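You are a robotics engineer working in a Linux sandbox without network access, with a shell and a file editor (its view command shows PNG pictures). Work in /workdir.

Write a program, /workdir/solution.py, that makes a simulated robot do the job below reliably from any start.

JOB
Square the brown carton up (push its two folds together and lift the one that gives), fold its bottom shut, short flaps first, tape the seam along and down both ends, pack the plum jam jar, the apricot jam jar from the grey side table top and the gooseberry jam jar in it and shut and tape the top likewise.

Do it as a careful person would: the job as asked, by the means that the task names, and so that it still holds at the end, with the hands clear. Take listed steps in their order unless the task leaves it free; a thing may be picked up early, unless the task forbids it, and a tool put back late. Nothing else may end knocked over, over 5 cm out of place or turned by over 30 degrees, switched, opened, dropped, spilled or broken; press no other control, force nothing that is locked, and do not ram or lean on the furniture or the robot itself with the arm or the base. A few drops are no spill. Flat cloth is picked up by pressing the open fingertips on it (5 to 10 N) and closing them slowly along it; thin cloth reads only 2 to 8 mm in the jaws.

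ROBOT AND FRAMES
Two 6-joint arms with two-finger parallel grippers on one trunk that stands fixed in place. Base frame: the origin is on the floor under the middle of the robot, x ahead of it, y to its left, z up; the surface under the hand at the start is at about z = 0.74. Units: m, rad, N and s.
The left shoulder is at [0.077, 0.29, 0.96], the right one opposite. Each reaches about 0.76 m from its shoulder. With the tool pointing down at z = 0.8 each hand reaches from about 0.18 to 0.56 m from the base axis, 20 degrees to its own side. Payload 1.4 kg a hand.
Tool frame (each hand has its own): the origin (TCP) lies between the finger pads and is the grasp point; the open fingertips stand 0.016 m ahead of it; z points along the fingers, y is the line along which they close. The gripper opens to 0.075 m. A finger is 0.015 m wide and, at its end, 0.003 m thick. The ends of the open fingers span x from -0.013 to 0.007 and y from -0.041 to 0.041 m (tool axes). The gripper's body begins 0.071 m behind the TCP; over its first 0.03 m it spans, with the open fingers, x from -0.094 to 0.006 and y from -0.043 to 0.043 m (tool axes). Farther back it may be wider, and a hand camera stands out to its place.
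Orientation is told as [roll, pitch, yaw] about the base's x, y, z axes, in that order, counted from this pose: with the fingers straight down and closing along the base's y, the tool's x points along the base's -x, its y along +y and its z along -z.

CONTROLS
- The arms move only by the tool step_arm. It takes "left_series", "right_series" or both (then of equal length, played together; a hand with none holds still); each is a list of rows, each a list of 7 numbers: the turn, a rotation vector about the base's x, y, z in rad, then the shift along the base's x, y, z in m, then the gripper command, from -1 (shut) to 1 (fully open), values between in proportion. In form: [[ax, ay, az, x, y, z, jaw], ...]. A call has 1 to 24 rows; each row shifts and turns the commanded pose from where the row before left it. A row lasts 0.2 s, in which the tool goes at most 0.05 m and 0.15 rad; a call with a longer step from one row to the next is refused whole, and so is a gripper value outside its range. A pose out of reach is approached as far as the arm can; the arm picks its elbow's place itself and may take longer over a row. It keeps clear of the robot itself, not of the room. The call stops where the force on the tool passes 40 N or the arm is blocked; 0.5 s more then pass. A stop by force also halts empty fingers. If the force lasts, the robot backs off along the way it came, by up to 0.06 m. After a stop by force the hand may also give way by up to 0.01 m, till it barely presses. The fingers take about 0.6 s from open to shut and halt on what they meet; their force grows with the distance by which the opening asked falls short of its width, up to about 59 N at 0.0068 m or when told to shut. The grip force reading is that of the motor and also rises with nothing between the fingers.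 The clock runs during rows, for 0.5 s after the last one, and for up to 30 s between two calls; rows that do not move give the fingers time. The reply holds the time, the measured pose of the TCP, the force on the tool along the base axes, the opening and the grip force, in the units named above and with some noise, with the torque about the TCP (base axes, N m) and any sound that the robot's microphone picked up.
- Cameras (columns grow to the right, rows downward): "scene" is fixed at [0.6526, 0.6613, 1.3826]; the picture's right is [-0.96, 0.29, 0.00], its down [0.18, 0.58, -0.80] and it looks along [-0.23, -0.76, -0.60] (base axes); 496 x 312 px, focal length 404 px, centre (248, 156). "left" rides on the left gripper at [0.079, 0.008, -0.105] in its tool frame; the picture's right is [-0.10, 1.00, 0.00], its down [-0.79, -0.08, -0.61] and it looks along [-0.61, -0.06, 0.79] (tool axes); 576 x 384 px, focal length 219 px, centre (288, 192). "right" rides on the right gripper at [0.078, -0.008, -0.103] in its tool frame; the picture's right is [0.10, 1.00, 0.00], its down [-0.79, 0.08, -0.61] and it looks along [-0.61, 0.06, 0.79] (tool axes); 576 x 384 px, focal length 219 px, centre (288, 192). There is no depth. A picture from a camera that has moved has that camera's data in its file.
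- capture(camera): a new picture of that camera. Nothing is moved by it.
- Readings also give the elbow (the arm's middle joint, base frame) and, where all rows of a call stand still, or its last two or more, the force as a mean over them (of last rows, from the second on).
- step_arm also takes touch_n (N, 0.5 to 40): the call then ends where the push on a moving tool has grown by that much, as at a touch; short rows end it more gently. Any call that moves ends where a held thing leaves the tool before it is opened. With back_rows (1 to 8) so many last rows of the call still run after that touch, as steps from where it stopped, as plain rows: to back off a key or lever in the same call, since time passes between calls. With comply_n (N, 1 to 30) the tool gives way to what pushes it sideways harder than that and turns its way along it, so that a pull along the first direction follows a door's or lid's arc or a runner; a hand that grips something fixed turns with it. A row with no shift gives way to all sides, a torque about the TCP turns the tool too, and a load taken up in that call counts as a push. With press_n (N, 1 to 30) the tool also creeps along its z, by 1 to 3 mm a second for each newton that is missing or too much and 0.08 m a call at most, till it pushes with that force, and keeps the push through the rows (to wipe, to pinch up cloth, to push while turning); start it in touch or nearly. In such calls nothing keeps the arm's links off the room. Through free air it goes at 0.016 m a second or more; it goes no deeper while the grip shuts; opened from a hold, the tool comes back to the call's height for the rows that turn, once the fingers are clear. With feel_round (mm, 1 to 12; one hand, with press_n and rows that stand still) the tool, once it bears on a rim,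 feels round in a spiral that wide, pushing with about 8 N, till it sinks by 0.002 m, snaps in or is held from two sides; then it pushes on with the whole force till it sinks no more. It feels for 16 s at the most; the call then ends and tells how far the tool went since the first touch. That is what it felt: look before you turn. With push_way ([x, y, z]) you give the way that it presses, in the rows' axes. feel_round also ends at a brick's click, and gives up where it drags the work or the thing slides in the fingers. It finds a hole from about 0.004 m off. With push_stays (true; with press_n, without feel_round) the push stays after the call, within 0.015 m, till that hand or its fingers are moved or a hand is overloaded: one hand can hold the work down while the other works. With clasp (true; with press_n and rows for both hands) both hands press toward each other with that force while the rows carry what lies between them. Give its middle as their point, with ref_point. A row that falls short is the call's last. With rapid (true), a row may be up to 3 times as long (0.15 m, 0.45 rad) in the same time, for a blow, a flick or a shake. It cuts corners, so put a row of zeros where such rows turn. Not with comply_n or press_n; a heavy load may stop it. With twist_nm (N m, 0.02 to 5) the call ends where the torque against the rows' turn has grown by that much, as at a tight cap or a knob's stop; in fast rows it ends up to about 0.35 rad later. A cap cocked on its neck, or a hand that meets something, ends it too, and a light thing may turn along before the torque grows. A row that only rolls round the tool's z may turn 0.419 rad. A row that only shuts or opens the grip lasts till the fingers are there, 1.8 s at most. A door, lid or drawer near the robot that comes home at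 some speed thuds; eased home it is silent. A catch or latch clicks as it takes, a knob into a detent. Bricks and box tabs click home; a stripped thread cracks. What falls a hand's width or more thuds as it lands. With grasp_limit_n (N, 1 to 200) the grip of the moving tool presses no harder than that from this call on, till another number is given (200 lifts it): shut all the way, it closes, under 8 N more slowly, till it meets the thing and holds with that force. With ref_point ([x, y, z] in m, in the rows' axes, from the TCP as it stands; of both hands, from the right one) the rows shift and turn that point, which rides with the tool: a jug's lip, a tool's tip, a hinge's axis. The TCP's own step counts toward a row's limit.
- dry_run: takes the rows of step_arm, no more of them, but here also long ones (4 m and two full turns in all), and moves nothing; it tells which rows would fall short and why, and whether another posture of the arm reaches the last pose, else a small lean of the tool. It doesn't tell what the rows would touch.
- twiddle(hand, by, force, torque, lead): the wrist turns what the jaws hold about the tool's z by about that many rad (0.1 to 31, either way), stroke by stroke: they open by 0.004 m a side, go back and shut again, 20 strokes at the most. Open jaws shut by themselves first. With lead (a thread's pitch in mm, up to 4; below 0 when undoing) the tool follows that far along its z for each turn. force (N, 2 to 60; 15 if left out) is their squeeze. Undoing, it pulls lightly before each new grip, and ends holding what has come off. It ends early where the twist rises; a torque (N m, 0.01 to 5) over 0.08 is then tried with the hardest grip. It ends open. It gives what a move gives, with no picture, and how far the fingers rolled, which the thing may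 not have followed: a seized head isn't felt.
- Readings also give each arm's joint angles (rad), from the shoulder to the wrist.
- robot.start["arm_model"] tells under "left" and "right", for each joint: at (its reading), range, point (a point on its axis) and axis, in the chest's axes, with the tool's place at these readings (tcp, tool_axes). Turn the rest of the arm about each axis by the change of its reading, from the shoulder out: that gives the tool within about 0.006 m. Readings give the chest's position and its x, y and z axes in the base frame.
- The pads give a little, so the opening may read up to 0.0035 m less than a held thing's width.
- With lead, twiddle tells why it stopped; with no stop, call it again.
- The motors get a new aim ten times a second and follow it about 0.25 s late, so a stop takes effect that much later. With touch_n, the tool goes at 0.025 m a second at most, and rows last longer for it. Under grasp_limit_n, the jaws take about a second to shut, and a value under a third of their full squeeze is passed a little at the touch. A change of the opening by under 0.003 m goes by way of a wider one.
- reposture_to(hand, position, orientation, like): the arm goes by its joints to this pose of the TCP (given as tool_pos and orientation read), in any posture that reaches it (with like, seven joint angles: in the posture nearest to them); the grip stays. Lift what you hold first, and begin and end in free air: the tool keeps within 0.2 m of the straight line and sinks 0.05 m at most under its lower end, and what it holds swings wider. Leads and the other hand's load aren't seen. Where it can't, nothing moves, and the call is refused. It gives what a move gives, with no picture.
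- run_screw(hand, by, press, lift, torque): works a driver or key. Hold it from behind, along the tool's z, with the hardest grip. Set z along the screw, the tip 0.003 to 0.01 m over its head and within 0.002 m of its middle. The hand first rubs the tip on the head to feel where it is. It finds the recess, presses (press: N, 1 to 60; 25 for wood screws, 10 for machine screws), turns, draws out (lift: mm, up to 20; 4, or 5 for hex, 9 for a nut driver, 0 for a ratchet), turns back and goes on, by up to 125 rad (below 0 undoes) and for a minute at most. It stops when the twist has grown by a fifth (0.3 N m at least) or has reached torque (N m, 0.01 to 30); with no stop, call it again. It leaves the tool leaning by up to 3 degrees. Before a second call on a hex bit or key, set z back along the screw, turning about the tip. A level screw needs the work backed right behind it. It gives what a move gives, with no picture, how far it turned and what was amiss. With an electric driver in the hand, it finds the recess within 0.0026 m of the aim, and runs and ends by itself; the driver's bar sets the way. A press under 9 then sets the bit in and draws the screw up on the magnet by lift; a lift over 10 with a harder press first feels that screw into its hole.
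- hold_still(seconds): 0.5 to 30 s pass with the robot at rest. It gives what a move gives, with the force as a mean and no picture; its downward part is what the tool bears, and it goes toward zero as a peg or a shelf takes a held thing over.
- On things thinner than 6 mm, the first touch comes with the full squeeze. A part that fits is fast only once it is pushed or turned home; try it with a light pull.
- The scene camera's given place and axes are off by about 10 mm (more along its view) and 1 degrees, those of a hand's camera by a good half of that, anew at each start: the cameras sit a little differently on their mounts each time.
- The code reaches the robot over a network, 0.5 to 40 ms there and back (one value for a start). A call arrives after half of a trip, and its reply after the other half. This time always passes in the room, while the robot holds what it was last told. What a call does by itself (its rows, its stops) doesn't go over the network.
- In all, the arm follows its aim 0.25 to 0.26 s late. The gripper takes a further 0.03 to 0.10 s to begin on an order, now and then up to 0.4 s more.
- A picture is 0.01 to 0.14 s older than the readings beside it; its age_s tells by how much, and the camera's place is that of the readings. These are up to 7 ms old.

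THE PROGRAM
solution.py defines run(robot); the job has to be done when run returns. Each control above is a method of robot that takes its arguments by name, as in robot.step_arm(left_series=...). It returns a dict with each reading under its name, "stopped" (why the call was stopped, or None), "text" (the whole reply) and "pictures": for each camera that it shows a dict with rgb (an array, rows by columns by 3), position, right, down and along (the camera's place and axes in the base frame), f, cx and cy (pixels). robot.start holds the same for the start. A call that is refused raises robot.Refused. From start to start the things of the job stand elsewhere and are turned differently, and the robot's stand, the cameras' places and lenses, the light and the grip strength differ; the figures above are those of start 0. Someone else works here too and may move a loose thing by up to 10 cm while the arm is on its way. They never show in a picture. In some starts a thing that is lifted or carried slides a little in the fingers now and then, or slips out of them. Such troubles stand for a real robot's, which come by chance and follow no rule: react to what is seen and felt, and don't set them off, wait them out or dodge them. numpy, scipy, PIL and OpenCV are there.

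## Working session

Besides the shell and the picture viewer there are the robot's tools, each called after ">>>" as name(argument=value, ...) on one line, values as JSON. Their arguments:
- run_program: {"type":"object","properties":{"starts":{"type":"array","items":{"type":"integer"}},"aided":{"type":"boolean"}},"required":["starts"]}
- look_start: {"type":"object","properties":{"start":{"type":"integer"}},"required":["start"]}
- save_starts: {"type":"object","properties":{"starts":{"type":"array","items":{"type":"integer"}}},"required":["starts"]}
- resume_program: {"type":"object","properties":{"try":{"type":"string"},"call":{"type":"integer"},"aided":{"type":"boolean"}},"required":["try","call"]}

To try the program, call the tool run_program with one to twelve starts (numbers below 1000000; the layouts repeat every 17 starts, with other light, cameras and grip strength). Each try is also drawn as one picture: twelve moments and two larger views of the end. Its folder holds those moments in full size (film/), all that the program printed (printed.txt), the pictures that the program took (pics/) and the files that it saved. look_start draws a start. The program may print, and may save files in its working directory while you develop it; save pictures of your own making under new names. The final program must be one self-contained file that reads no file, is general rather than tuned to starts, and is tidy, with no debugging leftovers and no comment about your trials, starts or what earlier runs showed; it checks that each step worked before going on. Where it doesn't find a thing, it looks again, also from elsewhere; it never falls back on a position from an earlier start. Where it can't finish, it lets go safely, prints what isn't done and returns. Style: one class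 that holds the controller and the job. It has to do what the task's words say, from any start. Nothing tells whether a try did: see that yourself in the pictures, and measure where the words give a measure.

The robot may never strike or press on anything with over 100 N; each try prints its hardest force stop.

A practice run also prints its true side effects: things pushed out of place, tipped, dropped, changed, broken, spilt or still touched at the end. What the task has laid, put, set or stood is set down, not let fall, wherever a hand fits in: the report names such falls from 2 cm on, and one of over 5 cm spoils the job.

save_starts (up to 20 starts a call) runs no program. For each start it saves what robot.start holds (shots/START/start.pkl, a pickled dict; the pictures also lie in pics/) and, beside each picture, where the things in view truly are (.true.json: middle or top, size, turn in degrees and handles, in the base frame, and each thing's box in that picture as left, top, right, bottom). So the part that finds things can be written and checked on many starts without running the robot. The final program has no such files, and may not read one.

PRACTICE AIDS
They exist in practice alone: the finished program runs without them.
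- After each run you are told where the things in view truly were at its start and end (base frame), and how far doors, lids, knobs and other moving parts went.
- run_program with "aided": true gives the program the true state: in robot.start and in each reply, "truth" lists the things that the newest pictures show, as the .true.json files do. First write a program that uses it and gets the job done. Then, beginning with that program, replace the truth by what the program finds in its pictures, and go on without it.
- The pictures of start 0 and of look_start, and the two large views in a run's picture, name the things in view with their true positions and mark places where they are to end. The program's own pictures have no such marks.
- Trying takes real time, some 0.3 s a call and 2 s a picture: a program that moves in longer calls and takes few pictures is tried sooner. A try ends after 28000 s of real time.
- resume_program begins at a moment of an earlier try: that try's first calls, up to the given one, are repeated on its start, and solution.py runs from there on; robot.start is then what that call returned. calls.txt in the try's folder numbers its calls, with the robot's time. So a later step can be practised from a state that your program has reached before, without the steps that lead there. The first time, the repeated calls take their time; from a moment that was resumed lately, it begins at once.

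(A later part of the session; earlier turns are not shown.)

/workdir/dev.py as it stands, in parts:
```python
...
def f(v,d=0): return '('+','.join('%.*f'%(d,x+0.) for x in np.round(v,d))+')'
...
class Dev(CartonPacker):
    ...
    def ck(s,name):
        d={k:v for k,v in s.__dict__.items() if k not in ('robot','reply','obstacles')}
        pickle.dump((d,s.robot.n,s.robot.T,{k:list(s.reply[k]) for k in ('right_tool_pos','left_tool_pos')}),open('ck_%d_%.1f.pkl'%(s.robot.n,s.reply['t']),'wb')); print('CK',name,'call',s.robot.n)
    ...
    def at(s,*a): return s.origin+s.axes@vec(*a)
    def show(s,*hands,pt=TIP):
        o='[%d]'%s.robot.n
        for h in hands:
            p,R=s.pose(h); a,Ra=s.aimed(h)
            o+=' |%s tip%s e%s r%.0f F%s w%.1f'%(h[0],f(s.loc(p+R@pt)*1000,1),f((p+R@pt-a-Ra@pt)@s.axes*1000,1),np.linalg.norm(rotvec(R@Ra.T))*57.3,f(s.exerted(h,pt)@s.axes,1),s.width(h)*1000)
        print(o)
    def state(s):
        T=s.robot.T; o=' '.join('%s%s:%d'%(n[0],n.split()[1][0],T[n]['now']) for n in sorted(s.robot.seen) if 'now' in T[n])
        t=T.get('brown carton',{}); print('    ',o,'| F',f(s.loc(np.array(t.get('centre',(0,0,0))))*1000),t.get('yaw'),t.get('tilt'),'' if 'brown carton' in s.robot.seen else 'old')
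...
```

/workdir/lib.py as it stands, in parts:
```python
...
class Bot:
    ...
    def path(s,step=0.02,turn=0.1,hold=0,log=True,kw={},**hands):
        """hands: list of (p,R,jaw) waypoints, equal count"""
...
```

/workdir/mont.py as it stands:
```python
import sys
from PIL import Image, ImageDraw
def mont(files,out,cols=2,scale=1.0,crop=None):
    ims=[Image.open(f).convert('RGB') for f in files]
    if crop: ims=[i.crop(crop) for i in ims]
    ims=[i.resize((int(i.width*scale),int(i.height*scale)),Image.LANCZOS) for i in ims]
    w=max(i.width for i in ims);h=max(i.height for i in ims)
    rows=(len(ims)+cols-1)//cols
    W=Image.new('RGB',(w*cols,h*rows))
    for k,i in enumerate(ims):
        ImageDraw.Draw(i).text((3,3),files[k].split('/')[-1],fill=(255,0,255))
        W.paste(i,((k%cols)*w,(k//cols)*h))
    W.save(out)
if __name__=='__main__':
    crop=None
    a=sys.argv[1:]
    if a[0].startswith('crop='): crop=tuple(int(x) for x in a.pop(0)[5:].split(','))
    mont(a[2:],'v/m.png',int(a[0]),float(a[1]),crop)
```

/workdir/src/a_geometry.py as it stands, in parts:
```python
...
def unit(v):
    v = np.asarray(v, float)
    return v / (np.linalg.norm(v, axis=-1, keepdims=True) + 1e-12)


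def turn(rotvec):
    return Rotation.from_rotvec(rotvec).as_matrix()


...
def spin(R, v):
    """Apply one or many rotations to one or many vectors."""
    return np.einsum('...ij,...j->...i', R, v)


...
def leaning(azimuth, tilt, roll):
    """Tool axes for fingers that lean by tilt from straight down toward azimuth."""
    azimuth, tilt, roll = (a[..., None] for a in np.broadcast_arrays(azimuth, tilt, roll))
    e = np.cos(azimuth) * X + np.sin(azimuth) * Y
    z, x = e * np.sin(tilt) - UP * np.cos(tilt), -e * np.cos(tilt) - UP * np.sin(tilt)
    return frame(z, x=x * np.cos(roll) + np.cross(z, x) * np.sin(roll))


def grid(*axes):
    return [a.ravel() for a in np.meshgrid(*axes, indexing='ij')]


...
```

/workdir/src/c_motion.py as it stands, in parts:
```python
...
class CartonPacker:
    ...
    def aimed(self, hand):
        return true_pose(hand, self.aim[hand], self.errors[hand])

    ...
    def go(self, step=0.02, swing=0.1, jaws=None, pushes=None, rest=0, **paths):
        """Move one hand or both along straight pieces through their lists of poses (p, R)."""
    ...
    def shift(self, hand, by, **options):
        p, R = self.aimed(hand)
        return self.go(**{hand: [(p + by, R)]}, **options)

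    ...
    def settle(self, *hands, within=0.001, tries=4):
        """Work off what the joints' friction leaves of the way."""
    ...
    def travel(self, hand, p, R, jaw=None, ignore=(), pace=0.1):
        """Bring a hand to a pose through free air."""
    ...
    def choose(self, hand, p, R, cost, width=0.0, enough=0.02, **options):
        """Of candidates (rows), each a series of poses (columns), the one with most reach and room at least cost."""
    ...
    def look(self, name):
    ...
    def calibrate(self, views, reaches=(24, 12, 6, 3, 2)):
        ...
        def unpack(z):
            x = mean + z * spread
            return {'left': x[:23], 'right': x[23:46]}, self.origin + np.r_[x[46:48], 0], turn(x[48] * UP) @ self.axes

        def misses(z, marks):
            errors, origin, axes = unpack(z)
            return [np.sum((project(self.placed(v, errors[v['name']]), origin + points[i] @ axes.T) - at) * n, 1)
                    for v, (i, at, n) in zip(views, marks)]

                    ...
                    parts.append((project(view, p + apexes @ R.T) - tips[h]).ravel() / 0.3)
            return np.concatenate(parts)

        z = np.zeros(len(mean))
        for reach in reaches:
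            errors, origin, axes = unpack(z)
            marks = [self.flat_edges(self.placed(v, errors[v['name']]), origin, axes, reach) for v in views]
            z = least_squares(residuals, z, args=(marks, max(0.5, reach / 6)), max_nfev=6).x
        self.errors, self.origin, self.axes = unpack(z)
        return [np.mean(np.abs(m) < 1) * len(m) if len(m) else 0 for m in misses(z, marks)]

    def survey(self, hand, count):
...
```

```bash
cd /workdir; cat runs/015_start0/printed.txt
```

```text
calib (21,2,6,18,0,43,4,0,3,8,9,14,30,8,0,0) time 131 20 shift (-1.8,7.7,0.0) (0,0,16)
left (-22,23,-17,32,-30,-66,6,-2,-1,-3,3,-7,0,2,7,-5,1,1,1,2,-18,1,-7)
right (6,-14,29,-40,-47,1,5,-3,-13,-4,-8,-3,1,1,10,4,-1,-2,3,-9,-16,0,-10)
CK calibrated call 55
[56] |r tip(-150.2,1.0,42.9) e(-0.1,1.0,0.1) r0 F(0.3,-0.2,-1.1) w0.0
[58] |r tip(-150.1,0.6,43.0) e(0.0,0.7,0.1) r0 F(0.3,-0.2,-1.4) w0.0
[59] |r tip(-151.8,0.2,17.6) e(-1.8,0.3,-1.3) r0 F(0.1,-0.1,0.0) w0.0
[61] |r tip(-151.0,-0.4,12.1) e(-1.0,-0.3,7.3) r0 F(2.1,-0.5,-8.8) w0.0
  z card 12.9 (0.00,0.00,-1.00)
[63] |r tip(1.6,49.8,41.3) e(1.6,-0.2,-0.2) r0 F(-0.1,0.3,-1.2) w0.0
[65] |r tip(-0.1,50.2,40.8) e(-0.1,0.2,-0.7) r0 F(-0.2,0.0,0.1) w0.0
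[66] |r tip(-1.7,49.7,18.1) e(-1.6,-0.3,0.6) r0 F(0.1,0.2,-0.9) w0.0
[68] |r tip(-1.3,50.2,11.9) e(-1.2,0.3,8.4) r0 F(0.2,0.4,-3.4) w0.0
  z card 11.5 (0.00,0.00,-1.00)
[70] |r tip(-198.8,-79.7,43.5) e(1.2,0.4,0.6) r0 F(-0.2,-0.1,-0.5) w0.0
[74] |r tip(-200.6,-80.4,42.8) e(-0.6,-0.4,-0.1) r0 F(0.1,0.2,0.8) w0.0
[75] |r tip(-200.8,-79.8,19.0) e(-0.8,0.2,0.1) r0 F(0.1,0.2,0.9) w0.0
[77] |r tip(-201.1,-80.8,9.9) e(-1.1,-0.8,5.1) r0 F(0.0,-1.0,-4.5) w0.0
  z card 12.9 (0.00,-0.30,-0.96)
[80] |l tip(-0.9,-79.9,43.5) e(-0.9,0.2,2.1) r0 F(0.2,-0.3,0.7) w0.0
[81] |l tip(0.5,-80.0,40.6) e(0.5,0.1,-0.8) r0 F(0.1,0.0,0.4) w0.0
[82] |l tip(0.9,-78.3,16.7) e(0.9,1.7,-0.8) r0 F(-0.2,0.2,-0.8) w0.0
[84] |l tip(0.8,-78.5,10.6) e(0.8,1.6,7.2) r0 F(-0.6,0.9,-3.4) w0.0
  z card 11.5 (0.00,0.00,-1.00)
[86] |l tip(-81.8,-82.1,41.3) e(-1.8,-2.0,-1.6) r0 F(0.3,0.0,1.2) w0.0
[87] |l tip(-79.5,-79.9,43.0) e(0.5,0.2,0.1) r0 F(0.2,-0.1,1.1) w0.0
[88] |l tip(-79.8,-79.1,17.1) e(0.2,0.9,-1.8) r0 F(0.1,0.0,0.6) w0.0
[90] |l tip(-80.6,-78.1,11.5) e(-0.6,2.1,6.6) r0 F(-0.5,0.6,-2.2) w0.0
  z card 12.9 (0.00,0.00,-1.00)
[93] |l tip(49.2,0.9,38.8) e(-0.8,1.0,-0.9) r0 F(-0.1,-0.9,1.5) w0.0
[95] |l tip(49.6,0.2,40.3) e(-0.4,0.3,0.6) r0 F(0.0,0.1,-0.4) w0.0
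[96] |l tip(48.3,0.1,15.7) e(-1.7,0.2,0.0) r1 F(0.0,-0.1,0.1) w0.0
[98] |l tip(50.1,0.9,8.2) e(0.1,1.0,6.5) r0 F(0.2,0.8,-1.6) w0.0
  z card 9.7 (0.00,0.15,-0.99)
```

```bash
cd /workdir; ls runs/015_start0 runs/015_start0/film; python3 mont.py 4 0.75 $(ls runs/015_start0/film/*.png | head -12)
```

```text
runs/015_start0:
calls.txt
ck_55_97.1.pkl
film
film.png
pics
printed.txt
solution.py
views.pkl

runs/015_start0/film:
00_0s.png
01_13s.png
02_28s.png
03_41s.png
04_57s.png
05_69s.png
06_86s.png
07_121s.png
08_144s.png
09_162s.png
10_181s.png
11_194s.png
```

View /workdir/v/m.png

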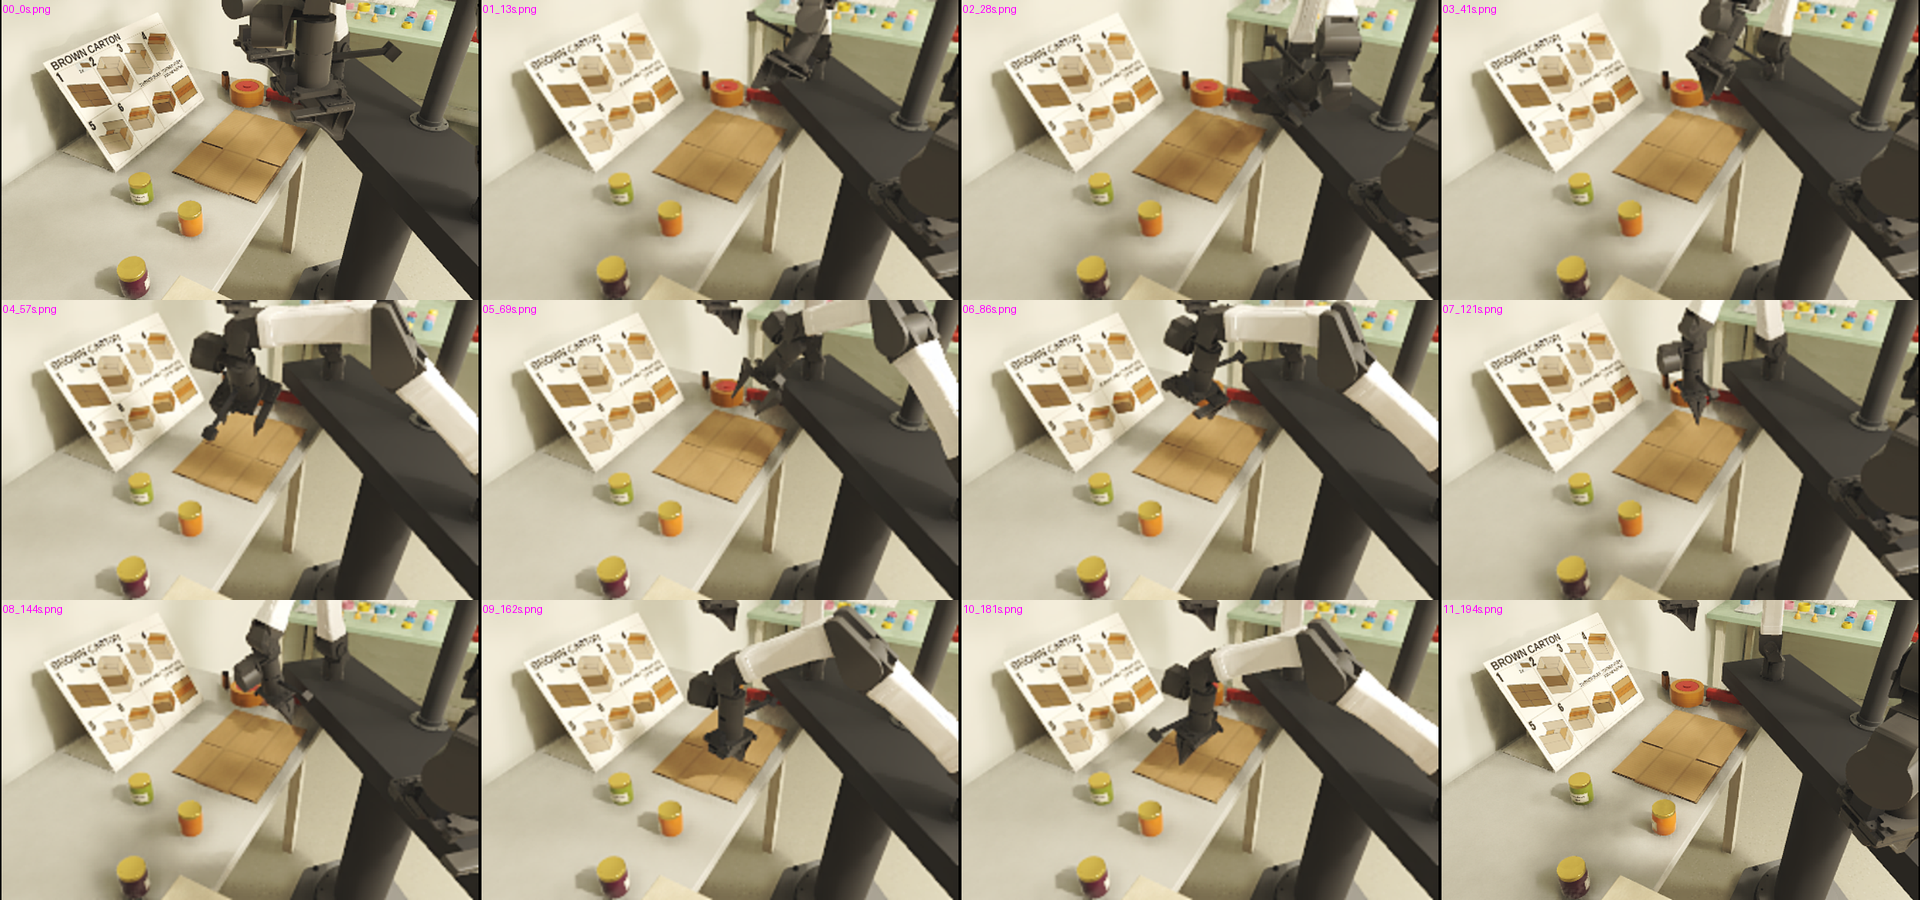

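```bash
cd /workdir && python3 - <<'E'
p='src/c_motion.py'; s=open(p).read()
s=s.replace("""        self.errors, self.origin, self.axes = unpack(z)
        return [np.mean(np.abs(m) < 1) * len(m) if len(m) else 0 for m in misses(z, marks)]
""","""        agreeing = [np.sum(np.abs(m) < 1) for m in misses(z, marks)]
        self.errors, self.origin, self.axes = unpack(z)
        return agreeing
""")
open(p,'w').write(s)
E
cat > solution.py <<'E'
import sys; sys.path.insert(0,'/workdir')
from dev import *
def run(robot):
    s=Dev(robot); u,v=s.axes[:,0],s.axes[:,1]; av=np.arctan2(v[1],v[0]); h='left'
    az,ti,ro=grid(av+np.arange(-0.9,0.9,0.1),np.arange(0.8,1.5,0.05),[-1.571,1.571]); R=leaning(az,ti,ro)
    d=unit(R[:,:,2]*(1,1,0)); lead=0.01*np.abs(R[:,:,0]@v)
    E=s.at(-0.07,-0.118,0.0065)-d*(lead/(d@v))[:,None]
    P=np.stack([E-0.012*d+0.03*UP,E-0.012*d,E+0.01*d],1)-(R@TIP)[:,None]
    i=s.choose(h,P,R[:,None],np.abs(az-av)*0.5+np.abs(ti-1.15),tips=False,ignore=['carton'],enough=0.01); print(f([az[i]-av,ti[i],ro[i]],2))
    d=d[i]; s.travel(h,P[i,0],R[i],jaw=-1); s.go(left=[(P[i,1],R[i])],step=0.008); s.settle(h,within=0.0005); s.show(h); s.look(h); s.state()
    for k in range(4):
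        s.shift(h,0.005*d,step=0.002); s.settle(h,within=0.0007,tries=2); s.show(h); s.look(h); s.state()
    s.ck('in')
    y=R[i][:,1]*np.sign(R[i][2,1]); w=0
    for w2 in (0.01,0.025,0.05,0.075):
        p,Rr=s.aimed(h)
        for t in np.linspace(w,w2,4)[1:]: s.go(left=[(p+y*(t-w)/2,Rr)],jaws={h:t/0.0375-1})
        w=w2; s.show(h); s.look(h); s.look('scene'); s.state()
E
```

```text
(no output)
```

>>> resume_program(try="015_start0", call=55, aided=true)

```text
start 0: the program ran to its end; ended at 139 s after 52 calls; force stops 0; side effects: none; picture: runs/016_start0/film.png
truly, at the start (base frame, m): brown carton middle [0.425, -0.12, 0.742], turned -135.0 degrees; plum jam jar middle [0.693, 0.174, 0.771], turned -81.0 degrees; brown carton inside top [0.395, -0.09, 0.813], turned -135.0 degrees; apricot jam jar middle [0.568, 0.063, 0.771], turned 64.0 degrees; gooseberry jam jar middle [0.657, -0.061, 0.771], turned 150.0 degrees; brown carton back bottom flap middle [0.267, -0.159, 0.751], turned to 0.0 degrees (shut 90.0, open 0.0); brown carton back wall middle [0.326, -0.218, 0.751], turned to 178.0 degrees (shut 90.0, open 0.0); brown carton front bottom flap middle [0.366, -0.06, 0.742], turned to 0.0 degrees (shut 90.0, open 0.0); brown carton left bottom flap middle [0.39, -0.042, 0.748], turned to 0.0 degrees (shut 90.0, open 0.0); brown carton left wall middle [0.446, -0.099, 0.748], turned to 2.0 degrees (shut 90.0, open 0.0); brown carton back top flap middle [0.385, -0.278, 0.751], turned to 0.0 degrees (shut 90.0, open 0.0); brown carton front top flap middle [0.484, -0.179, 0.742], turned to 0.0 degrees (shut 90.0, open 0.0); brown carton left top flap middle [0.503, -0.155, 0.748], turned to 0.0 degrees (shut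 90.0, open 0.0); red tape gun middle [0.247, -0.416, 0.769], turned -40.0 degrees; carton leaflet middle [0.632, -0.392, 0.873], turned -135.0 degrees
truly, at the end (base frame, m): brown carton middle [0.426, -0.121, 0.742], turned -135.0 degrees; plum jam jar middle [0.693, 0.174, 0.771], turned -81.0 degrees; brown carton inside top [0.396, -0.091, 0.813], turned -135.0 degrees; apricot jam jar middle [0.568, 0.063, 0.771], turned 64.0 degrees; gooseberry jam jar middle [0.657, -0.061, 0.771], turned 150.0 degrees; brown carton back bottom flap middle [0.267, -0.16, 0.75], turned to 0.5 degrees (shut 90.0, open 0.0); brown carton front bottom flap middle [0.366, -0.062, 0.742], turned to 0.0 degrees (shut 90.0, open 0.0); brown carton left bottom flap middle [0.39, -0.043, 0.748], turned to 0.0 degrees (shut 90.0, open 0.0); brown carton right bottom flap middle [0.249, -0.184, 0.744], turned to -0.1 degrees (shut 90.0, open 0.0); brown carton back wall middle [0.326, -0.22, 0.751], turned to 178.0 degrees (shut 90.0, open 0.0); brown carton left wall middle [0.447, -0.1, 0.748], turned to 2.0 degrees (shut 90.0, open 0.0); brown carton right wall middle [0.305, -0.241, 0.744], turned to 2.0 degrees (shut 90.0, open 0.0); brown carton back top flap middle [0.386, -0.279, 0.751], turned to 0.0 degrees (shut 90.0, open 0.0); brown carton front top flap middle [0.485, -0.18, 0.742], turned to 0.0 degrees (shut 90.0, open 0.0); red tape gun middle [0.247, -0.416, 0.769], turned -40.0 degrees; brown carton left top flap middle [0.503, -0.156, 0.748], turned to 0.0 degrees (shut 90.0, open 0.0)
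truly, parts that move: brown carton back bottom flap turns from 90 (shut) to 0 (open) degrees: 0 at the start, 0 to 0.5 on the way, 0.5 at the end; brown carton back wall turns from 90 (shut) to 0 (open) degrees: 178 at the start, 178 to 178 on the way, 178 at the end; brown carton front bottom flap turns from 90 (shut) to 0 (open) degrees: 0 at the start, 0 to 0 on the way, 0 at the end; brown carton left bottom flap turns from 90 (shut) to 0 (open) degrees: 0 at the start, 0 to 0 on the way, 0 at the end; brown carton left wall turns from 90 (shut) to 0 (open) degrees: 2 at the start, 2 to 2 on the way, 2 at the end; brown carton back top flap turns from 90 (shut) to 0 (open) degrees: 0 at the start, 0 to 0 on the way, 0 at the end; brown carton front top flap turns from 90 (shut) to 0 (open) degrees: 0 at the start, 0 to 0 on the way, 0 at the end; brown carton left top flap turns from 90 (shut) to 0 (open) degrees: 0 at the start, 0 to 0 on the way, 0 at the end
(-0.90,1.05,-1.57)
[62] |l tip(-49.5,-132.7,6.5) e(1.3,0.6,0.1) r0 F(-0.1,0.2,0.3) w0.0
     bb:0 bt:0 bw:178 fb:0 ft:0 lb:0 lt:0 lw:2 rb:0 | F (-4,7,2) -135.0 0 
[66] |l tip(-54.9,-130.0,5.9) e(-0.3,0.3,-0.5) r0 F(0.6,-0.2,0.5) w0.0
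     bb:0 bt:0 bw:178 fb:0 ft:0 lb:0 lt:0 lw:2 rb:0 | F (-4,7,2) -135.0 0 
[71] |l tip(-59.1,-126.0,6.1) e(-0.5,1.3,-0.3) r1 F(0.9,-0.5,0.7) w0.0
     bb:0 bt:0 bw:178 fb:0 ft:0 lb:0 lt:0 lw:2 rb:0 | F (-4,7,2) -135.0 0 
[76] |l tip(-62.3,-126.8,4.2) e(0.2,-2.6,-2.2) r1 F(0.0,0.3,0.4) w0.0
     bb:0 bt:0 bw:178 fb:0 ft:0 lb:0 lt:0 lw:2 rb:0 | F (-4,7,2) -135.0 0 
[81] |l tip(-67.0,-124.0,4.3) e(-0.6,-2.8,-2.0) r1 F(0.6,-0.3,0.4) w0.0
     bb:0 bt:0 bw:178 fb:0 ft:0 lb:0 lt:0 lw:2 rb:0 | F (-4,7,2) -135.0 0 
CK in call 83
[86] |l tip(-69.0,-122.9,9.1) e(-0.6,-3.2,-1.5) r1 F(0.5,0.0,0.6) w10.0
     bb:0 bt:0 bw:178 fb:0 ft:0 lb:0 lt:0 lw:2 rb:0 | F (-4,7,2) -135.0 0 
[92] |l tip(-70.4,-118.0,16.7) e(0.9,-0.6,-0.4) r0 F(-0.2,0.4,-0.1) w25.0
     bb:0 bt:0 bw:178 fb:0 ft:0 lb:0 lt:0 lw:2 rb:0 | F (-4,7,2) -135.0 0 
[98] |l tip(-75.7,-114.1,27.8) e(0.5,-0.5,-0.1) r0 F(-0.4,0.9,-0.4) w50.0
     bb:0 bt:0 bw:178 fb:0 ft:0 lb:0 lt:0 lw:2 rb:0 | F (-5,8,2) -135.0 0 
[104] |l tip(-80.4,-108.7,40.1) e(0.7,1.1,1.4) r0 F(-0.2,0.4,0.0) w75.0
     bb:0 bt:0 bw:178 fb:0 ft:0 lb:0 lt:0 lw:2 rb:0 | F (-4,8,2) -135.0 0
```

```bash
cd /workdir; ls runs/016_start0/pics | tr '\n' ' '; python3 mont.py crop=188,90,388,240 3 3 $(ls runs/016_start0/pics/*_left.png | tail -9)
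```

```text
081_left.json 081_left.png 085_left.json 085_left.png 091_left.json 091_left.png 096_left.json 096_left.png 102_left.json 102_left.png 107_left.json 107_left.png 108_scene.json 108_scene.png 113_left.json 113_left.png 114_scene.json 114_scene.png 119_left.json 119_left.png 120_scene.json 120_scene.png 125_left.json 125_left.png 126_scene.json 126_scene.png 
```

View /workdir/v/m.png

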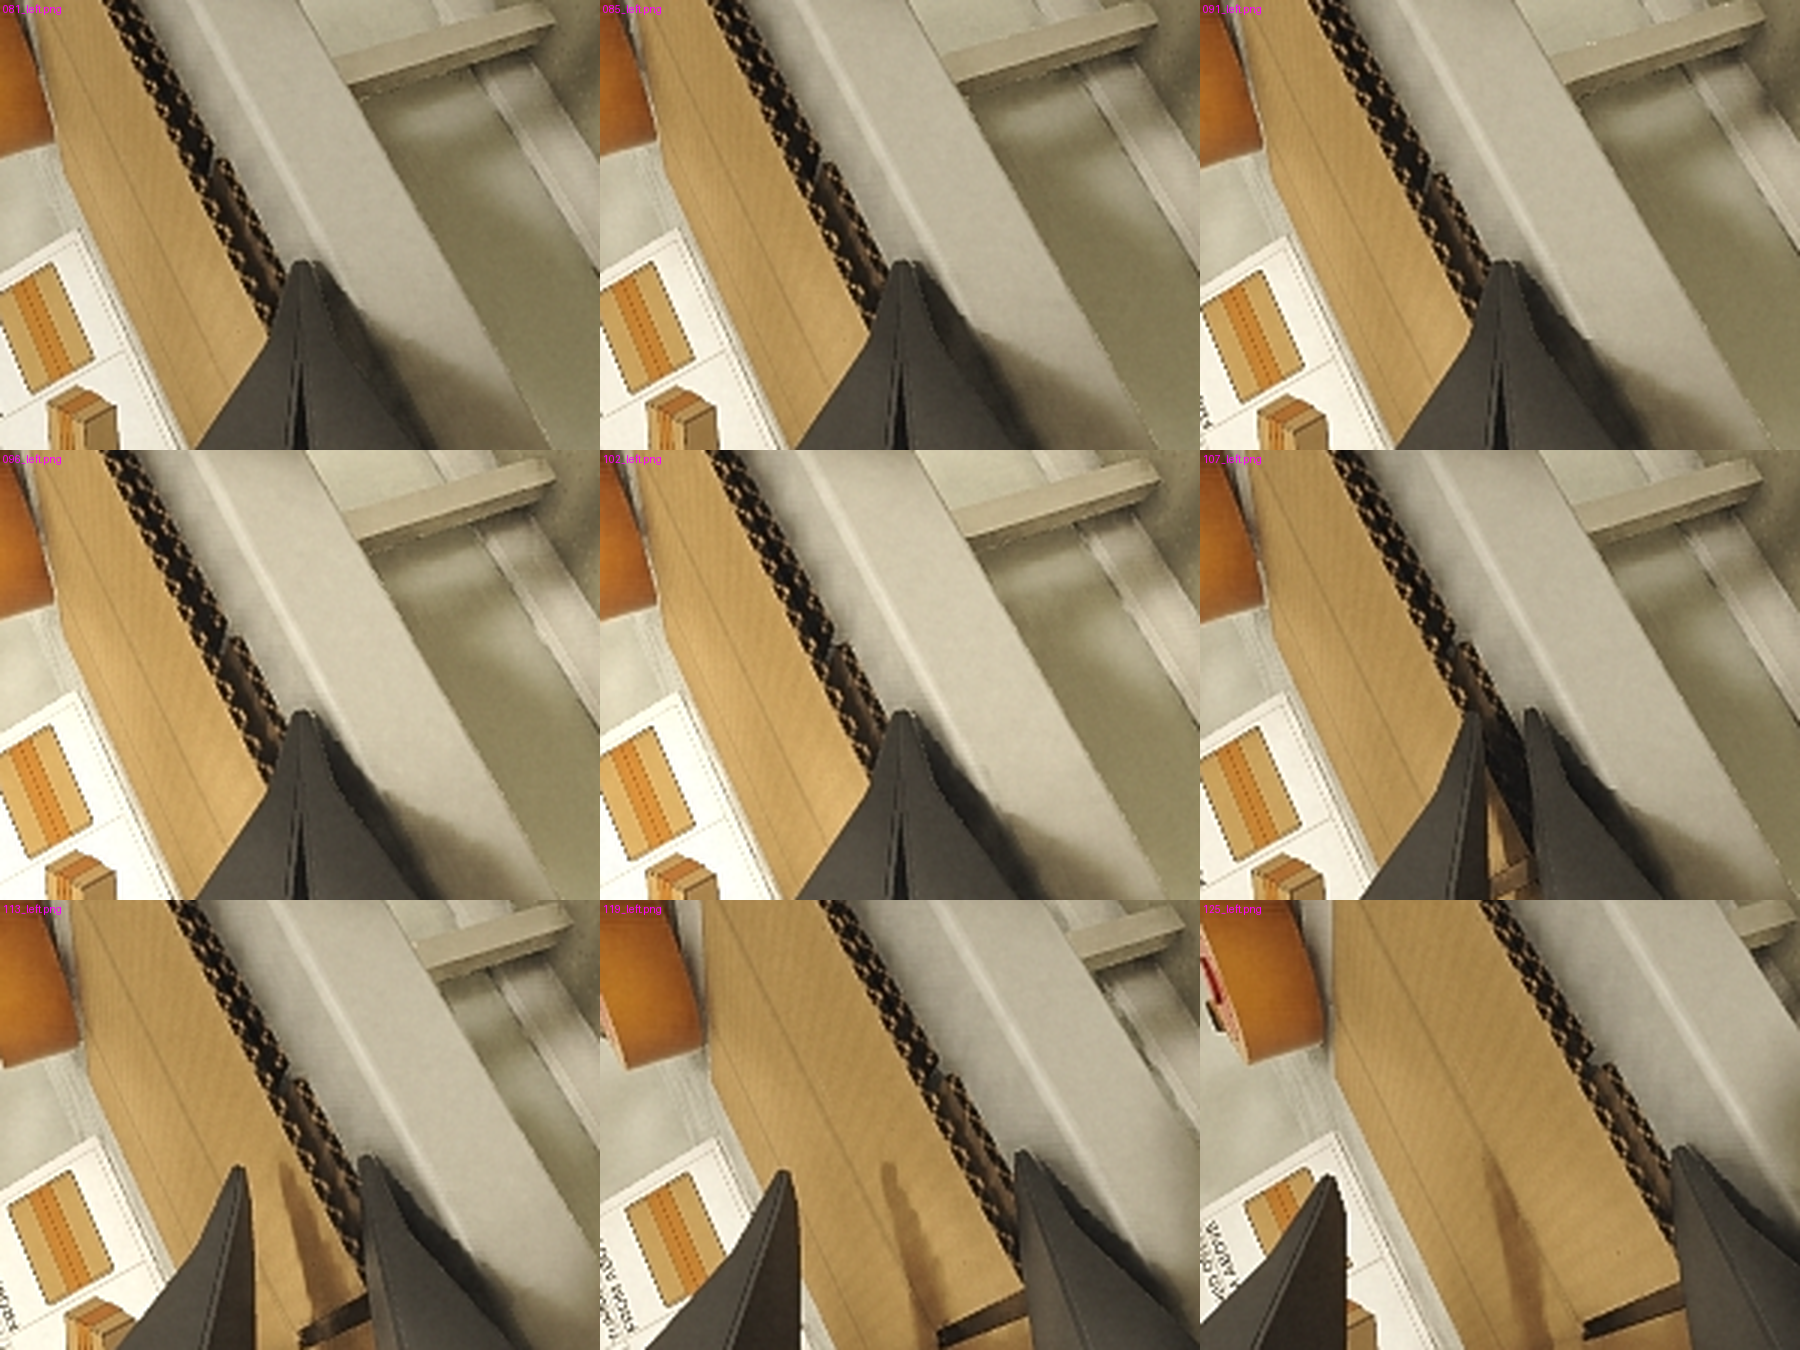

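```bash
cd /workdir && cat > solution.py <<'E'
import sys; sys.path.insert(0,'/workdir')
from dev import *
def run(robot):
    s=Dev(robot); u,v=s.axes[:,0],s.axes[:,1]; av=np.arctan2(v[1],v[0]); h='left'
    az,ti,ro=grid(av+np.arange(-0.5,0.5,0.05),np.arange(0.5,1.2,0.05),[-1.571,1.571]); R=leaning(az,ti,ro)
    lead=0.01*np.abs(R[:,:,0]@v)
    E=s.at(-0.02,-0.114,0.0115)-v*lead[:,None]
    P=np.stack([E-0.008*v+0.03*UP,E-0.008*v,E+0.01*v],1)-(R@TIP)[:,None]
    i=s.choose(h,P,R[:,None],np.abs(az-av)*1.0+np.abs(ti-1.1),tips=False,ignore=['carton'],enough=0.003); print(f([az[i]-av,ti[i],ro[i]],2))
    s.travel(h,P[i,0],R[i],jaw=-1); s.go(left=[(P[i,1],R[i])],step=0.008); s.settle(h,within=0.0005); s.show(h); s.look(h); s.state()
    s.shift(h,0.014*v,step=0.002); s.show(h); s.look(h); s.state()
    s.shift(h,0.012*v-0.008*UP,step=0.0015); s.show(h); s.look(h); s.state()
    s.shift(h,0.003*v-0.006*UP,step=0.0015); s.show(h); s.look(h); s.state()
    s.ck('in')
    y=R[i][:,1]*np.sign(R[i][2,1]); w=0
    for w2 in (0.01,0.025,0.05,0.075):
        for t in np.linspace(w,w2,3)[1:]: s.shift(h,y*(w2-w)/4,jaws={h:t/0.0375-1})
        w=w2; s.show(h); s.look(h); s.state()
    s.look('scene')
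E
```

```text
(no output)
```

>>> resume_program(try="015_start0", call=55, aided=true)

```text
start 0: the program ran to its end; ended at 128 s after 34 calls; force stops 0; side effects: none; picture: runs/017_start0/film.png
truly, at the start (base frame, m): brown carton middle [0.425, -0.12, 0.742], turned -135.0 degrees; plum jam jar middle [0.693, 0.174, 0.771], turned -81.0 degrees; brown carton inside top [0.395, -0.09, 0.813], turned -135.0 degrees; apricot jam jar middle [0.568, 0.063, 0.771], turned 64.0 degrees; gooseberry jam jar middle [0.657, -0.061, 0.771], turned 150.0 degrees; brown carton back bottom flap middle [0.267, -0.159, 0.751], turned to 0.0 degrees (shut 90.0, open 0.0); brown carton back wall middle [0.326, -0.218, 0.751], turned to 178.0 degrees (shut 90.0, open 0.0); brown carton front bottom flap middle [0.366, -0.06, 0.742], turned to 0.0 degrees (shut 90.0, open 0.0); brown carton left bottom flap middle [0.39, -0.042, 0.748], turned to 0.0 degrees (shut 90.0, open 0.0); brown carton left wall middle [0.446, -0.099, 0.748], turned to 2.0 degrees (shut 90.0, open 0.0); brown carton back top flap middle [0.385, -0.278, 0.751], turned to 0.0 degrees (shut 90.0, open 0.0); brown carton front top flap middle [0.484, -0.179, 0.742], turned to 0.0 degrees (shut 90.0, open 0.0); brown carton left top flap middle [0.503, -0.155, 0.748], turned to 0.0 degrees (shut 90.0, open 0.0); red tape gun middle [0.247, -0.416, 0.769], turned -40.0 degrees; carton leaflet middle [0.632, -0.392, 0.873], turned -135.0 degrees
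truly, at the end (base frame, m): brown carton middle [0.449, -0.151, 0.742], turned -138.0 degrees; plum jam jar middle [0.693, 0.174, 0.771], turned -81.0 degrees; brown carton inside top [0.421, -0.119, 0.814], turned -138.0 degrees; apricot jam jar middle [0.568, 0.063, 0.771], turned 64.0 degrees; gooseberry jam jar middle [0.657, -0.061, 0.771], turned 150.0 degrees; brown carton front bottom flap middle [0.394, -0.088, 0.742], turned to -0.4 degrees (shut 90.0, open 0.0); brown carton left bottom flap middle [0.419, -0.071, 0.749], turned to -0.9 degrees (shut 90.0, open 0.0); brown carton back bottom flap middle [0.289, -0.181, 0.751], turned to 0.0 degrees (shut 90.0, open 0.0); brown carton left wall middle [0.472, -0.131, 0.748], turned to 2.0 degrees (shut 90.0, open 0.0); brown carton right bottom flap middle [0.269, -0.204, 0.745], turned to 0.0 degrees (shut 90.0, open 0.0); brown carton back wall middle [0.345, -0.244, 0.751], turned to 178.0 degrees (shut 90.0, open 0.0); brown carton right wall middle [0.322, -0.264, 0.744], turned to 2.0 degrees (shut 90.0, open 0.0); brown carton front top flap middle [0.505, -0.213, 0.742], turned to 0.5 degrees (shut 90.0, open 0.0); brown carton left top flap middle [0.525, -0.191, 0.748], turned to -0.0 degrees (shut 90.0, open 0.0); red tape gun middle [0.247, -0.416, 0.769], turned -40.0 degrees; brown carton back top flap middle [0.4, -0.306, 0.75], turned to 0.0 degrees (shut 90.0, open 0.0)
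truly, parts that move: brown carton back bottom flap turns from 90 (shut) to 0 (open) degrees: 0 at the start, 0 to 0 on the way, 0 at the end; brown carton back wall turns from 90 (shut) to 0 (open) degrees: 178 at the start, 178 to 178 on the way, 178 at the end; brown carton front bottom flap turns from 90 (shut) to 0 (open) degrees: 0 at the start, -0.4 to 0 on the way, -0.4 at the end; brown carton left bottom flap turns from 90 (shut) to 0 (open) degrees: 0 at the start, -0.9 to 0.2 on the way, -0.9 at the end; brown carton left wall turns from 90 (shut) to 0 (open) degrees: 2 at the start, 2 to 2 on the way, 2 at the end; brown carton back top flap turns from 90 (shut) to 0 (open) degrees: 0 at the start, 0 to 0 on the way, 0 at the end; brown carton front top flap turns from 90 (shut) to 0 (open) degrees: 0 at the start, 0 to 0.5 on the way, 0.5 at the end; brown carton left top flap turns from 90 (shut) to 0 (open) degrees: 0 at the start, 0 to 0 on the way, -0 at the end
(0.00,0.65,1.57)
[61] |l tip(-21.3,-122.9,11.5) e(-1.3,-0.8,0.1) r0 F(0.3,2.1,-2.1) w0.0
     bb:0 bt:0 bw:178 fb:0 ft:0 lb:0 lt:0 lw:2 rb:0 rw:2 | F (-4,7,2) -135.0 0 
[64] |l tip(-19.3,-110.4,9.3) e(0.6,-2.3,-2.1) r0 F(0.0,0.7,-0.9) w0.0
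     bb:0 bt:0 bw:178 fb:0 ft:0 lb:0 lt:0 lw:2 rb:0 rw:2 | F (-5,11,2) -136.0 0 
[67] |l tip(-20.1,-97.3,6.0) e(-0.1,-1.1,2.7) r1 F(0.4,2.4,-3.2) w0.0
     bb:0 bt:0 bw:178 fb:0 ft:0 lb:0 lt:0 lw:2 rb:0 rw:2 | F (-7,23,2) -137.0 0 
[70] |l tip(-21.1,-88.8,5.2) e(-1.2,4.6,7.9) r2 F(0.4,2.1,-3.5) w0.0
     bb:0 bt:0 bw:178 fb:0 ft:0 lb:0 lt:0 lw:2 rb:0 rw:2 | F (-10,32,2) -138.0 0 
CK in call 72
[74] |l tip(-20.4,-87.2,6.1) e(-0.6,2.3,5.9) r1 F(0.3,2.4,-3.0) w10.0
     bb:0 bt:0 bw:178 fb:0 ft:0 lb:0 lt:0 lw:2 rb:0 rw:2 | F (-10,46,2) -138.0 0 
[78] |l tip(-19.7,-80.0,11.2) e(0.1,3.7,6.6) r1 F(0.2,0.8,-2.1) w25.0
     bb:0 bt:0 bw:178 fb:0 ft:0 lb:0 lt:0 lw:2 rb:0 rw:2 | F (-10,46,2) -138.0 0 
[82] |l tip(-20.5,-70.1,18.4) e(-0.7,3.8,6.4) r1 F(0.2,0.9,-1.9) w50.0
     bb:0 bt:0 bw:178 fb:0 ft:0 lb:0 lt:0 lw:2 rb:0 rw:2 | F (-10,46,2) -138.0 0 
[86] |l tip(-20.8,-61.0,26.0) e(-1.1,3.1,6.6) r1 F(0.2,1.9,-2.5) w74.9
     bb:0 bt:0 bw:178 fb:0 ft:0 lb:0 lt:0 lw:2 rb:0 rw:2 | F (-10,46,2) -138.0 0
```

```bash
cd /workdir; python3 mont.py crop=188,90,388,240 4 2.3 $(ls runs/017_start0/pics/*_left.png | tail -8)
```

```text
(no output)
```

View /workdir/v/m.png

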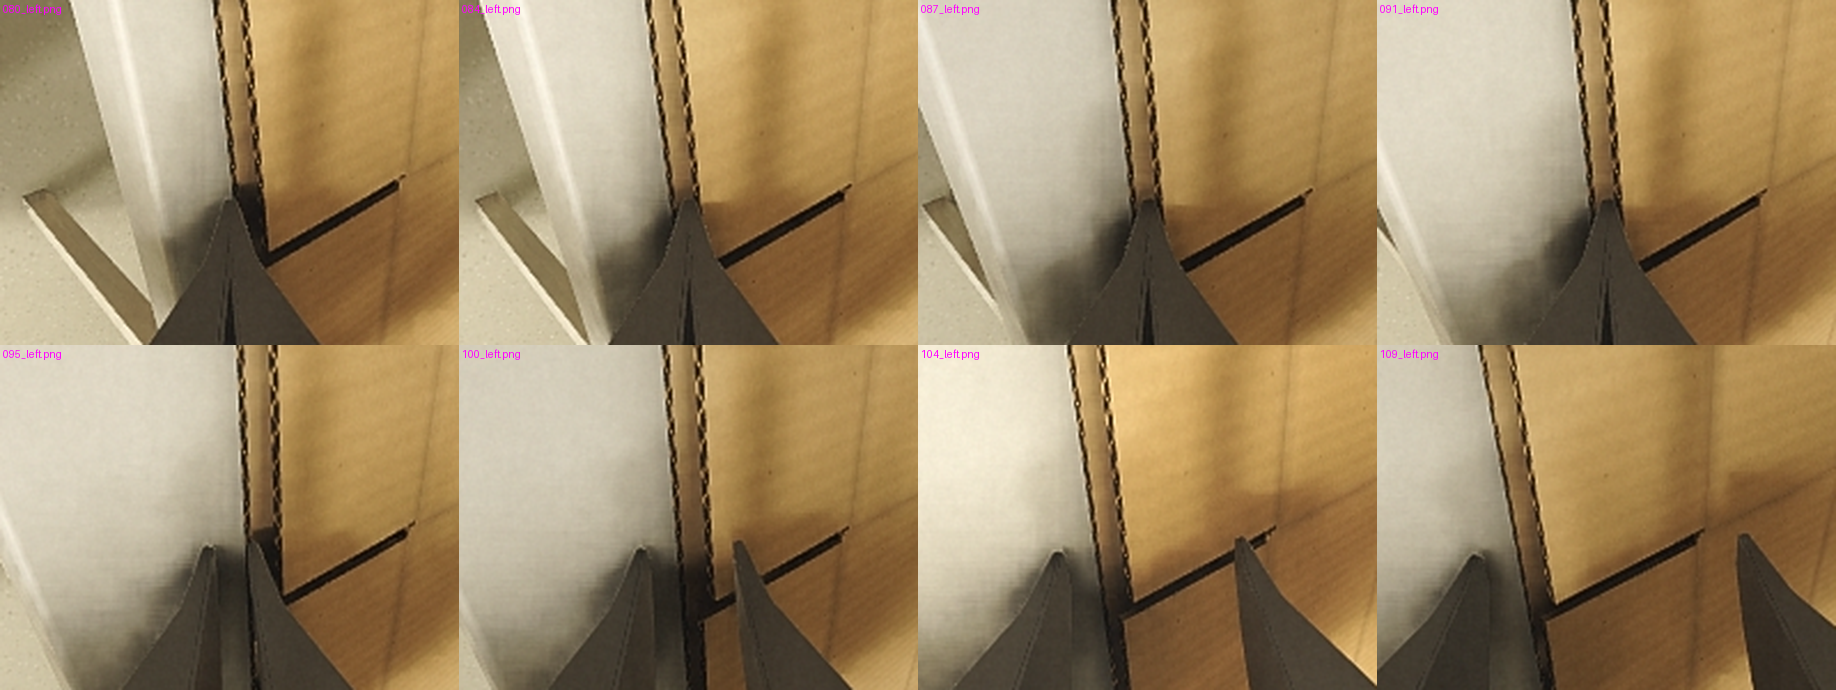

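```bash
cd /workdir && cat > solution.py <<'E'
import sys; sys.path.insert(0,'/workdir')
from dev import *
def run(robot):
    s=Dev(robot); s.axes=turn(UP*np.radians(-3))@s.axes; s.origin=s.origin+s.axes@vec(-0.007,0.025,0)
    u,v=s.axes[:,0],s.axes[:,1]; au=np.arctan2(u[1],u[0]); h='right'
    az,ti,ro,vv=grid(au+np.arange(-0.6,0.6,0.1),np.arange(0.3,1.0,0.05),[-1.571,1.571],np.arange(-0.1,0.1,0.02)); R=leaning(az,ti,ro)
    w=0.06; tip=TIP+np.outer(-np.sign(R[:,2,1]),Y)*(w/2+0.0015)
    lead=0.01*np.abs(R[:,:,0]@u)
    E=s.at(-0.24,0,0.0045)+vv[:,None]*v-u*lead[:,None]
    P=np.stack([E-0.008*u+0.03*UP,E-0.008*u,E+0.005*u],1)-spin(R,tip)[:,None]
    i=s.choose(h,P,R[:,None],np.abs(az-au)*0.5+2*np.abs(ti-0.9)+2*np.abs(vv+0.03),width=w,tips=False,ignore=['carton'],enough=0.005); print(f([az[i]-au,ti[i],ro[i],vv[i]],2))
    tip=tip[i]; R=R[i]
    s.travel(h,P[i,0],R,jaw=w/0.0375-1); s.go(right=[(P[i,1],R)],step=0.008); s.settle(h,within=0.0005); s.show(h,pt=tip); s.look(h); s.state()
    s.shift(h,0.012*u,step=0.002); s.show(h,pt=tip); s.look(h); s.state(); s.ck('hooked')
    p0=s.aimed(h)[0]
    for a in (6,12,20,30,45):
        an=np.radians(a); s.go(right=[(p0+0.14*((1-np.cos(an))*u+(np.sin(an)-0.035)*UP),R)],step=0.004); s.show(h,pt=tip); s.show('left'); s.look('left'); s.look('scene'); s.state()
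E
```

```text
(no output)
```

>>> resume_program(try="017_start0", call=72, aided=true)

```text
start 0: the program ran to its end; ended at 140 s after 28 calls; force stops 1, the hardest at 45 N; side effects: none; picture: runs/018_start0/film.png
truly, at the start (base frame, m): brown carton middle [0.425, -0.12, 0.742], turned -135.0 degrees; plum jam jar middle [0.693, 0.174, 0.771], turned -81.0 degrees; brown carton inside top [0.395, -0.09, 0.813], turned -135.0 degrees; apricot jam jar middle [0.568, 0.063, 0.771], turned 64.0 degrees; gooseberry jam jar middle [0.657, -0.061, 0.771], turned 150.0 degrees; brown carton back bottom flap middle [0.267, -0.159, 0.751], turned to 0.0 degrees (shut 90.0, open 0.0); brown carton back wall middle [0.326, -0.218, 0.751], turned to 178.0 degrees (shut 90.0, open 0.0); brown carton front bottom flap middle [0.366, -0.06, 0.742], turned to 0.0 degrees (shut 90.0, open 0.0); brown carton left bottom flap middle [0.39, -0.042, 0.748], turned to 0.0 degrees (shut 90.0, open 0.0); brown carton left wall middle [0.446, -0.099, 0.748], turned to 2.0 degrees (shut 90.0, open 0.0); brown carton back top flap middle [0.385, -0.278, 0.751], turned to 0.0 degrees (shut 90.0, open 0.0); brown carton front top flap middle [0.484, -0.179, 0.742], turned to 0.0 degrees (shut 90.0, open 0.0); brown carton left top flap middle [0.503, -0.155, 0.748], turned to 0.0 degrees (shut 90.0, open 0.0); red tape gun middle [0.247, -0.416, 0.769], turned -40.0 degrees; carton leaflet middle [0.632, -0.392, 0.873], turned -135.0 degrees
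truly, at the end (base frame, m): brown carton middle [0.44, -0.142, 0.742], turned -138.0 degrees; plum jam jar middle [0.693, 0.174, 0.771], turned -81.0 degrees; brown carton inside top [0.412, -0.111, 0.814], turned -138.0 degrees; apricot jam jar middle [0.568, 0.063, 0.771], turned 64.0 degrees; gooseberry jam jar middle [0.657, -0.061, 0.771], turned 150.0 degrees; brown carton front bottom flap middle [0.384, -0.079, 0.742], turned to -0.0 degrees (shut 90.0, open 0.0); brown carton left bottom flap middle [0.409, -0.062, 0.748], turned to -0.0 degrees (shut 90.0, open 0.0); brown carton back bottom flap middle [0.28, -0.173, 0.751], turned to 0.0 degrees (shut 90.0, open 0.0); brown carton back wall middle [0.336, -0.235, 0.751], turned to 178.0 degrees (shut 90.0, open 0.0); brown carton left wall middle [0.463, -0.122, 0.748], turned to 2.0 degrees (shut 90.0, open 0.0); brown carton back top flap middle [0.392, -0.298, 0.751], turned to 0.0 degrees (shut 90.0, open 0.0); red tape gun middle [0.248, -0.416, 0.769], turned -40.0 degrees; brown carton front top flap middle [0.496, -0.204, 0.742], turned to 0.0 degrees (shut 90.0, open 0.0); brown carton left top flap middle [0.516, -0.181, 0.748], turned to 0.0 degrees (shut 90.0, open 0.0); carton leaflet middle [0.632, -0.392, 0.873], turned -135.0 degrees
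truly, parts that move: brown carton back bottom flap turns from 90 (shut) to 0 (open) degrees: 0 at the start, 0 to 0 on the way, 0 at the end; brown carton back wall turns from 90 (shut) to 0 (open) degrees: 178 at the start, 178 to 178 on the way, 178 at the end; brown carton front bottom flap turns from 90 (shut) to 0 (open) degrees: 0 at the start, 0 to 0 on the way, -0 at the end; brown carton left bottom flap turns from 90 (shut) to 0 (open) degrees: 0 at the start, 0 to 0.2 on the way, -0 at the end; brown carton left wall turns from 90 (shut) to 0 (open) degrees: 2 at the start, 2 to 2 on the way, 2 at the end; brown carton back top flap turns from 90 (shut) to 0 (open) degrees: 0 at the start, 0 to 0 on the way, 0 at the end; brown carton front top flap turns from 90 (shut) to 0 (open) degrees: 0 at the start, 0 to 0 on the way, 0 at the end; brown carton left top flap turns from 90 (shut) to 0 (open) degrees: 0 at the start, 0 to 0 on the way, 0 at the end
(-0.40,0.40,1.57,0.02)
   [75] STOP stopped in row 1 (right hand): the force on the tool passed its limit at 45 N (the readings are from after the stop); the commanded pose is now the measured one
[75] |r tip(-254.3,17.6,11.2) e(0.0,0.0,0.0) r0 F(0.0,0.0,0.0) w60.0
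     bb:0 bt:0 bw:178 fb:0 ft:0 lb:0 lt:0 lw:2 rb:0 rw:2 | F (-1,9,2) -138.0 0 
[78] |r tip(-247.9,18.5,8.3) e(-5.5,0.9,-2.9) r2 F(0.0,-0.7,4.3) w60.0
     bb:0 bt:0 bw:178 fb:0 ft:0 lb:0 lt:0 lw:2 rb:0 | F (-1,9,2) -138.0 0 
CK hooked call 80
[81] |r tip(-241.8,19.4,18.5) e(-0.4,1.3,-2.1) r1 F(-1.6,-0.5,4.7) w60.0
[81] |l tip(-18.8,-111.1,6.6) e(-1.1,6.0,9.3) r2 F(0.5,2.1,-3.9) w0.0
     bb:0 bt:0 bw:178 fb:0 ft:0 lb:0 lt:0 lw:2 rb:0 | F (-1,9,2) -138.0 0 
[85] |r tip(-238.2,19.8,32.8) e(0.9,1.7,-2.3) r1 F(-2.4,-0.6,6.0) w60.0
[85] |l tip(-18.8,-111.1,6.6) e(-1.1,6.0,9.3) r2 F(0.5,2.1,-3.9) w0.0
     bb:0 bt:0 bw:178 fb:0 ft:0 lb:0 lt:0 lw:2 rb:0 | F (-1,9,2) -138.0 0 
[89] |r tip(-233.2,19.2,51.3) e(0.5,1.1,-2.5) r1 F(-2.0,-0.5,4.4) w60.0
[89] |l tip(-18.8,-111.1,6.6) e(-1.1,6.0,9.3) r2 F(0.5,2.1,-3.9) w0.0
     bb:0 bt:0 bw:178 fb:0 ft:0 lb:0 lt:0 lw:2 rb:0 | F (-1,9,2) -138.0 0 
[93] |r tip(-222.8,18.7,73.6) e(0.6,0.7,-2.4) r1 F(-2.4,-0.6,6.0) w60.0
[93] |l tip(-18.8,-111.1,6.6) e(-1.1,6.0,9.3) r2 F(0.5,2.1,-3.9) w0.0
     bb:0 bt:0 bw:178 fb:0 ft:0 lb:0 lt:0 lw:2 rb:0 | F (-1,9,2) -138.0 0 
[97] |r tip(-200.6,19.9,102.6) e(0.6,1.8,-2.4) r1 F(-1.5,-0.5,3.2) w60.0
[97] |l tip(-18.8,-111.2,6.6) e(-1.0,6.0,9.3) r2 F(0.5,2.1,-3.9) w0.0
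     bb:0 bt:0 bw:178 fb:0 ft:0 lb:0 lt:0 lw:2 rb:0 | F (-1,9,2) -138.0 0
```

```bash
cd /workdir; python3 mont.py 4 0.8 $(ls runs/018_start0/pics/*.png | tail -12)
```

```text
(no output)
```

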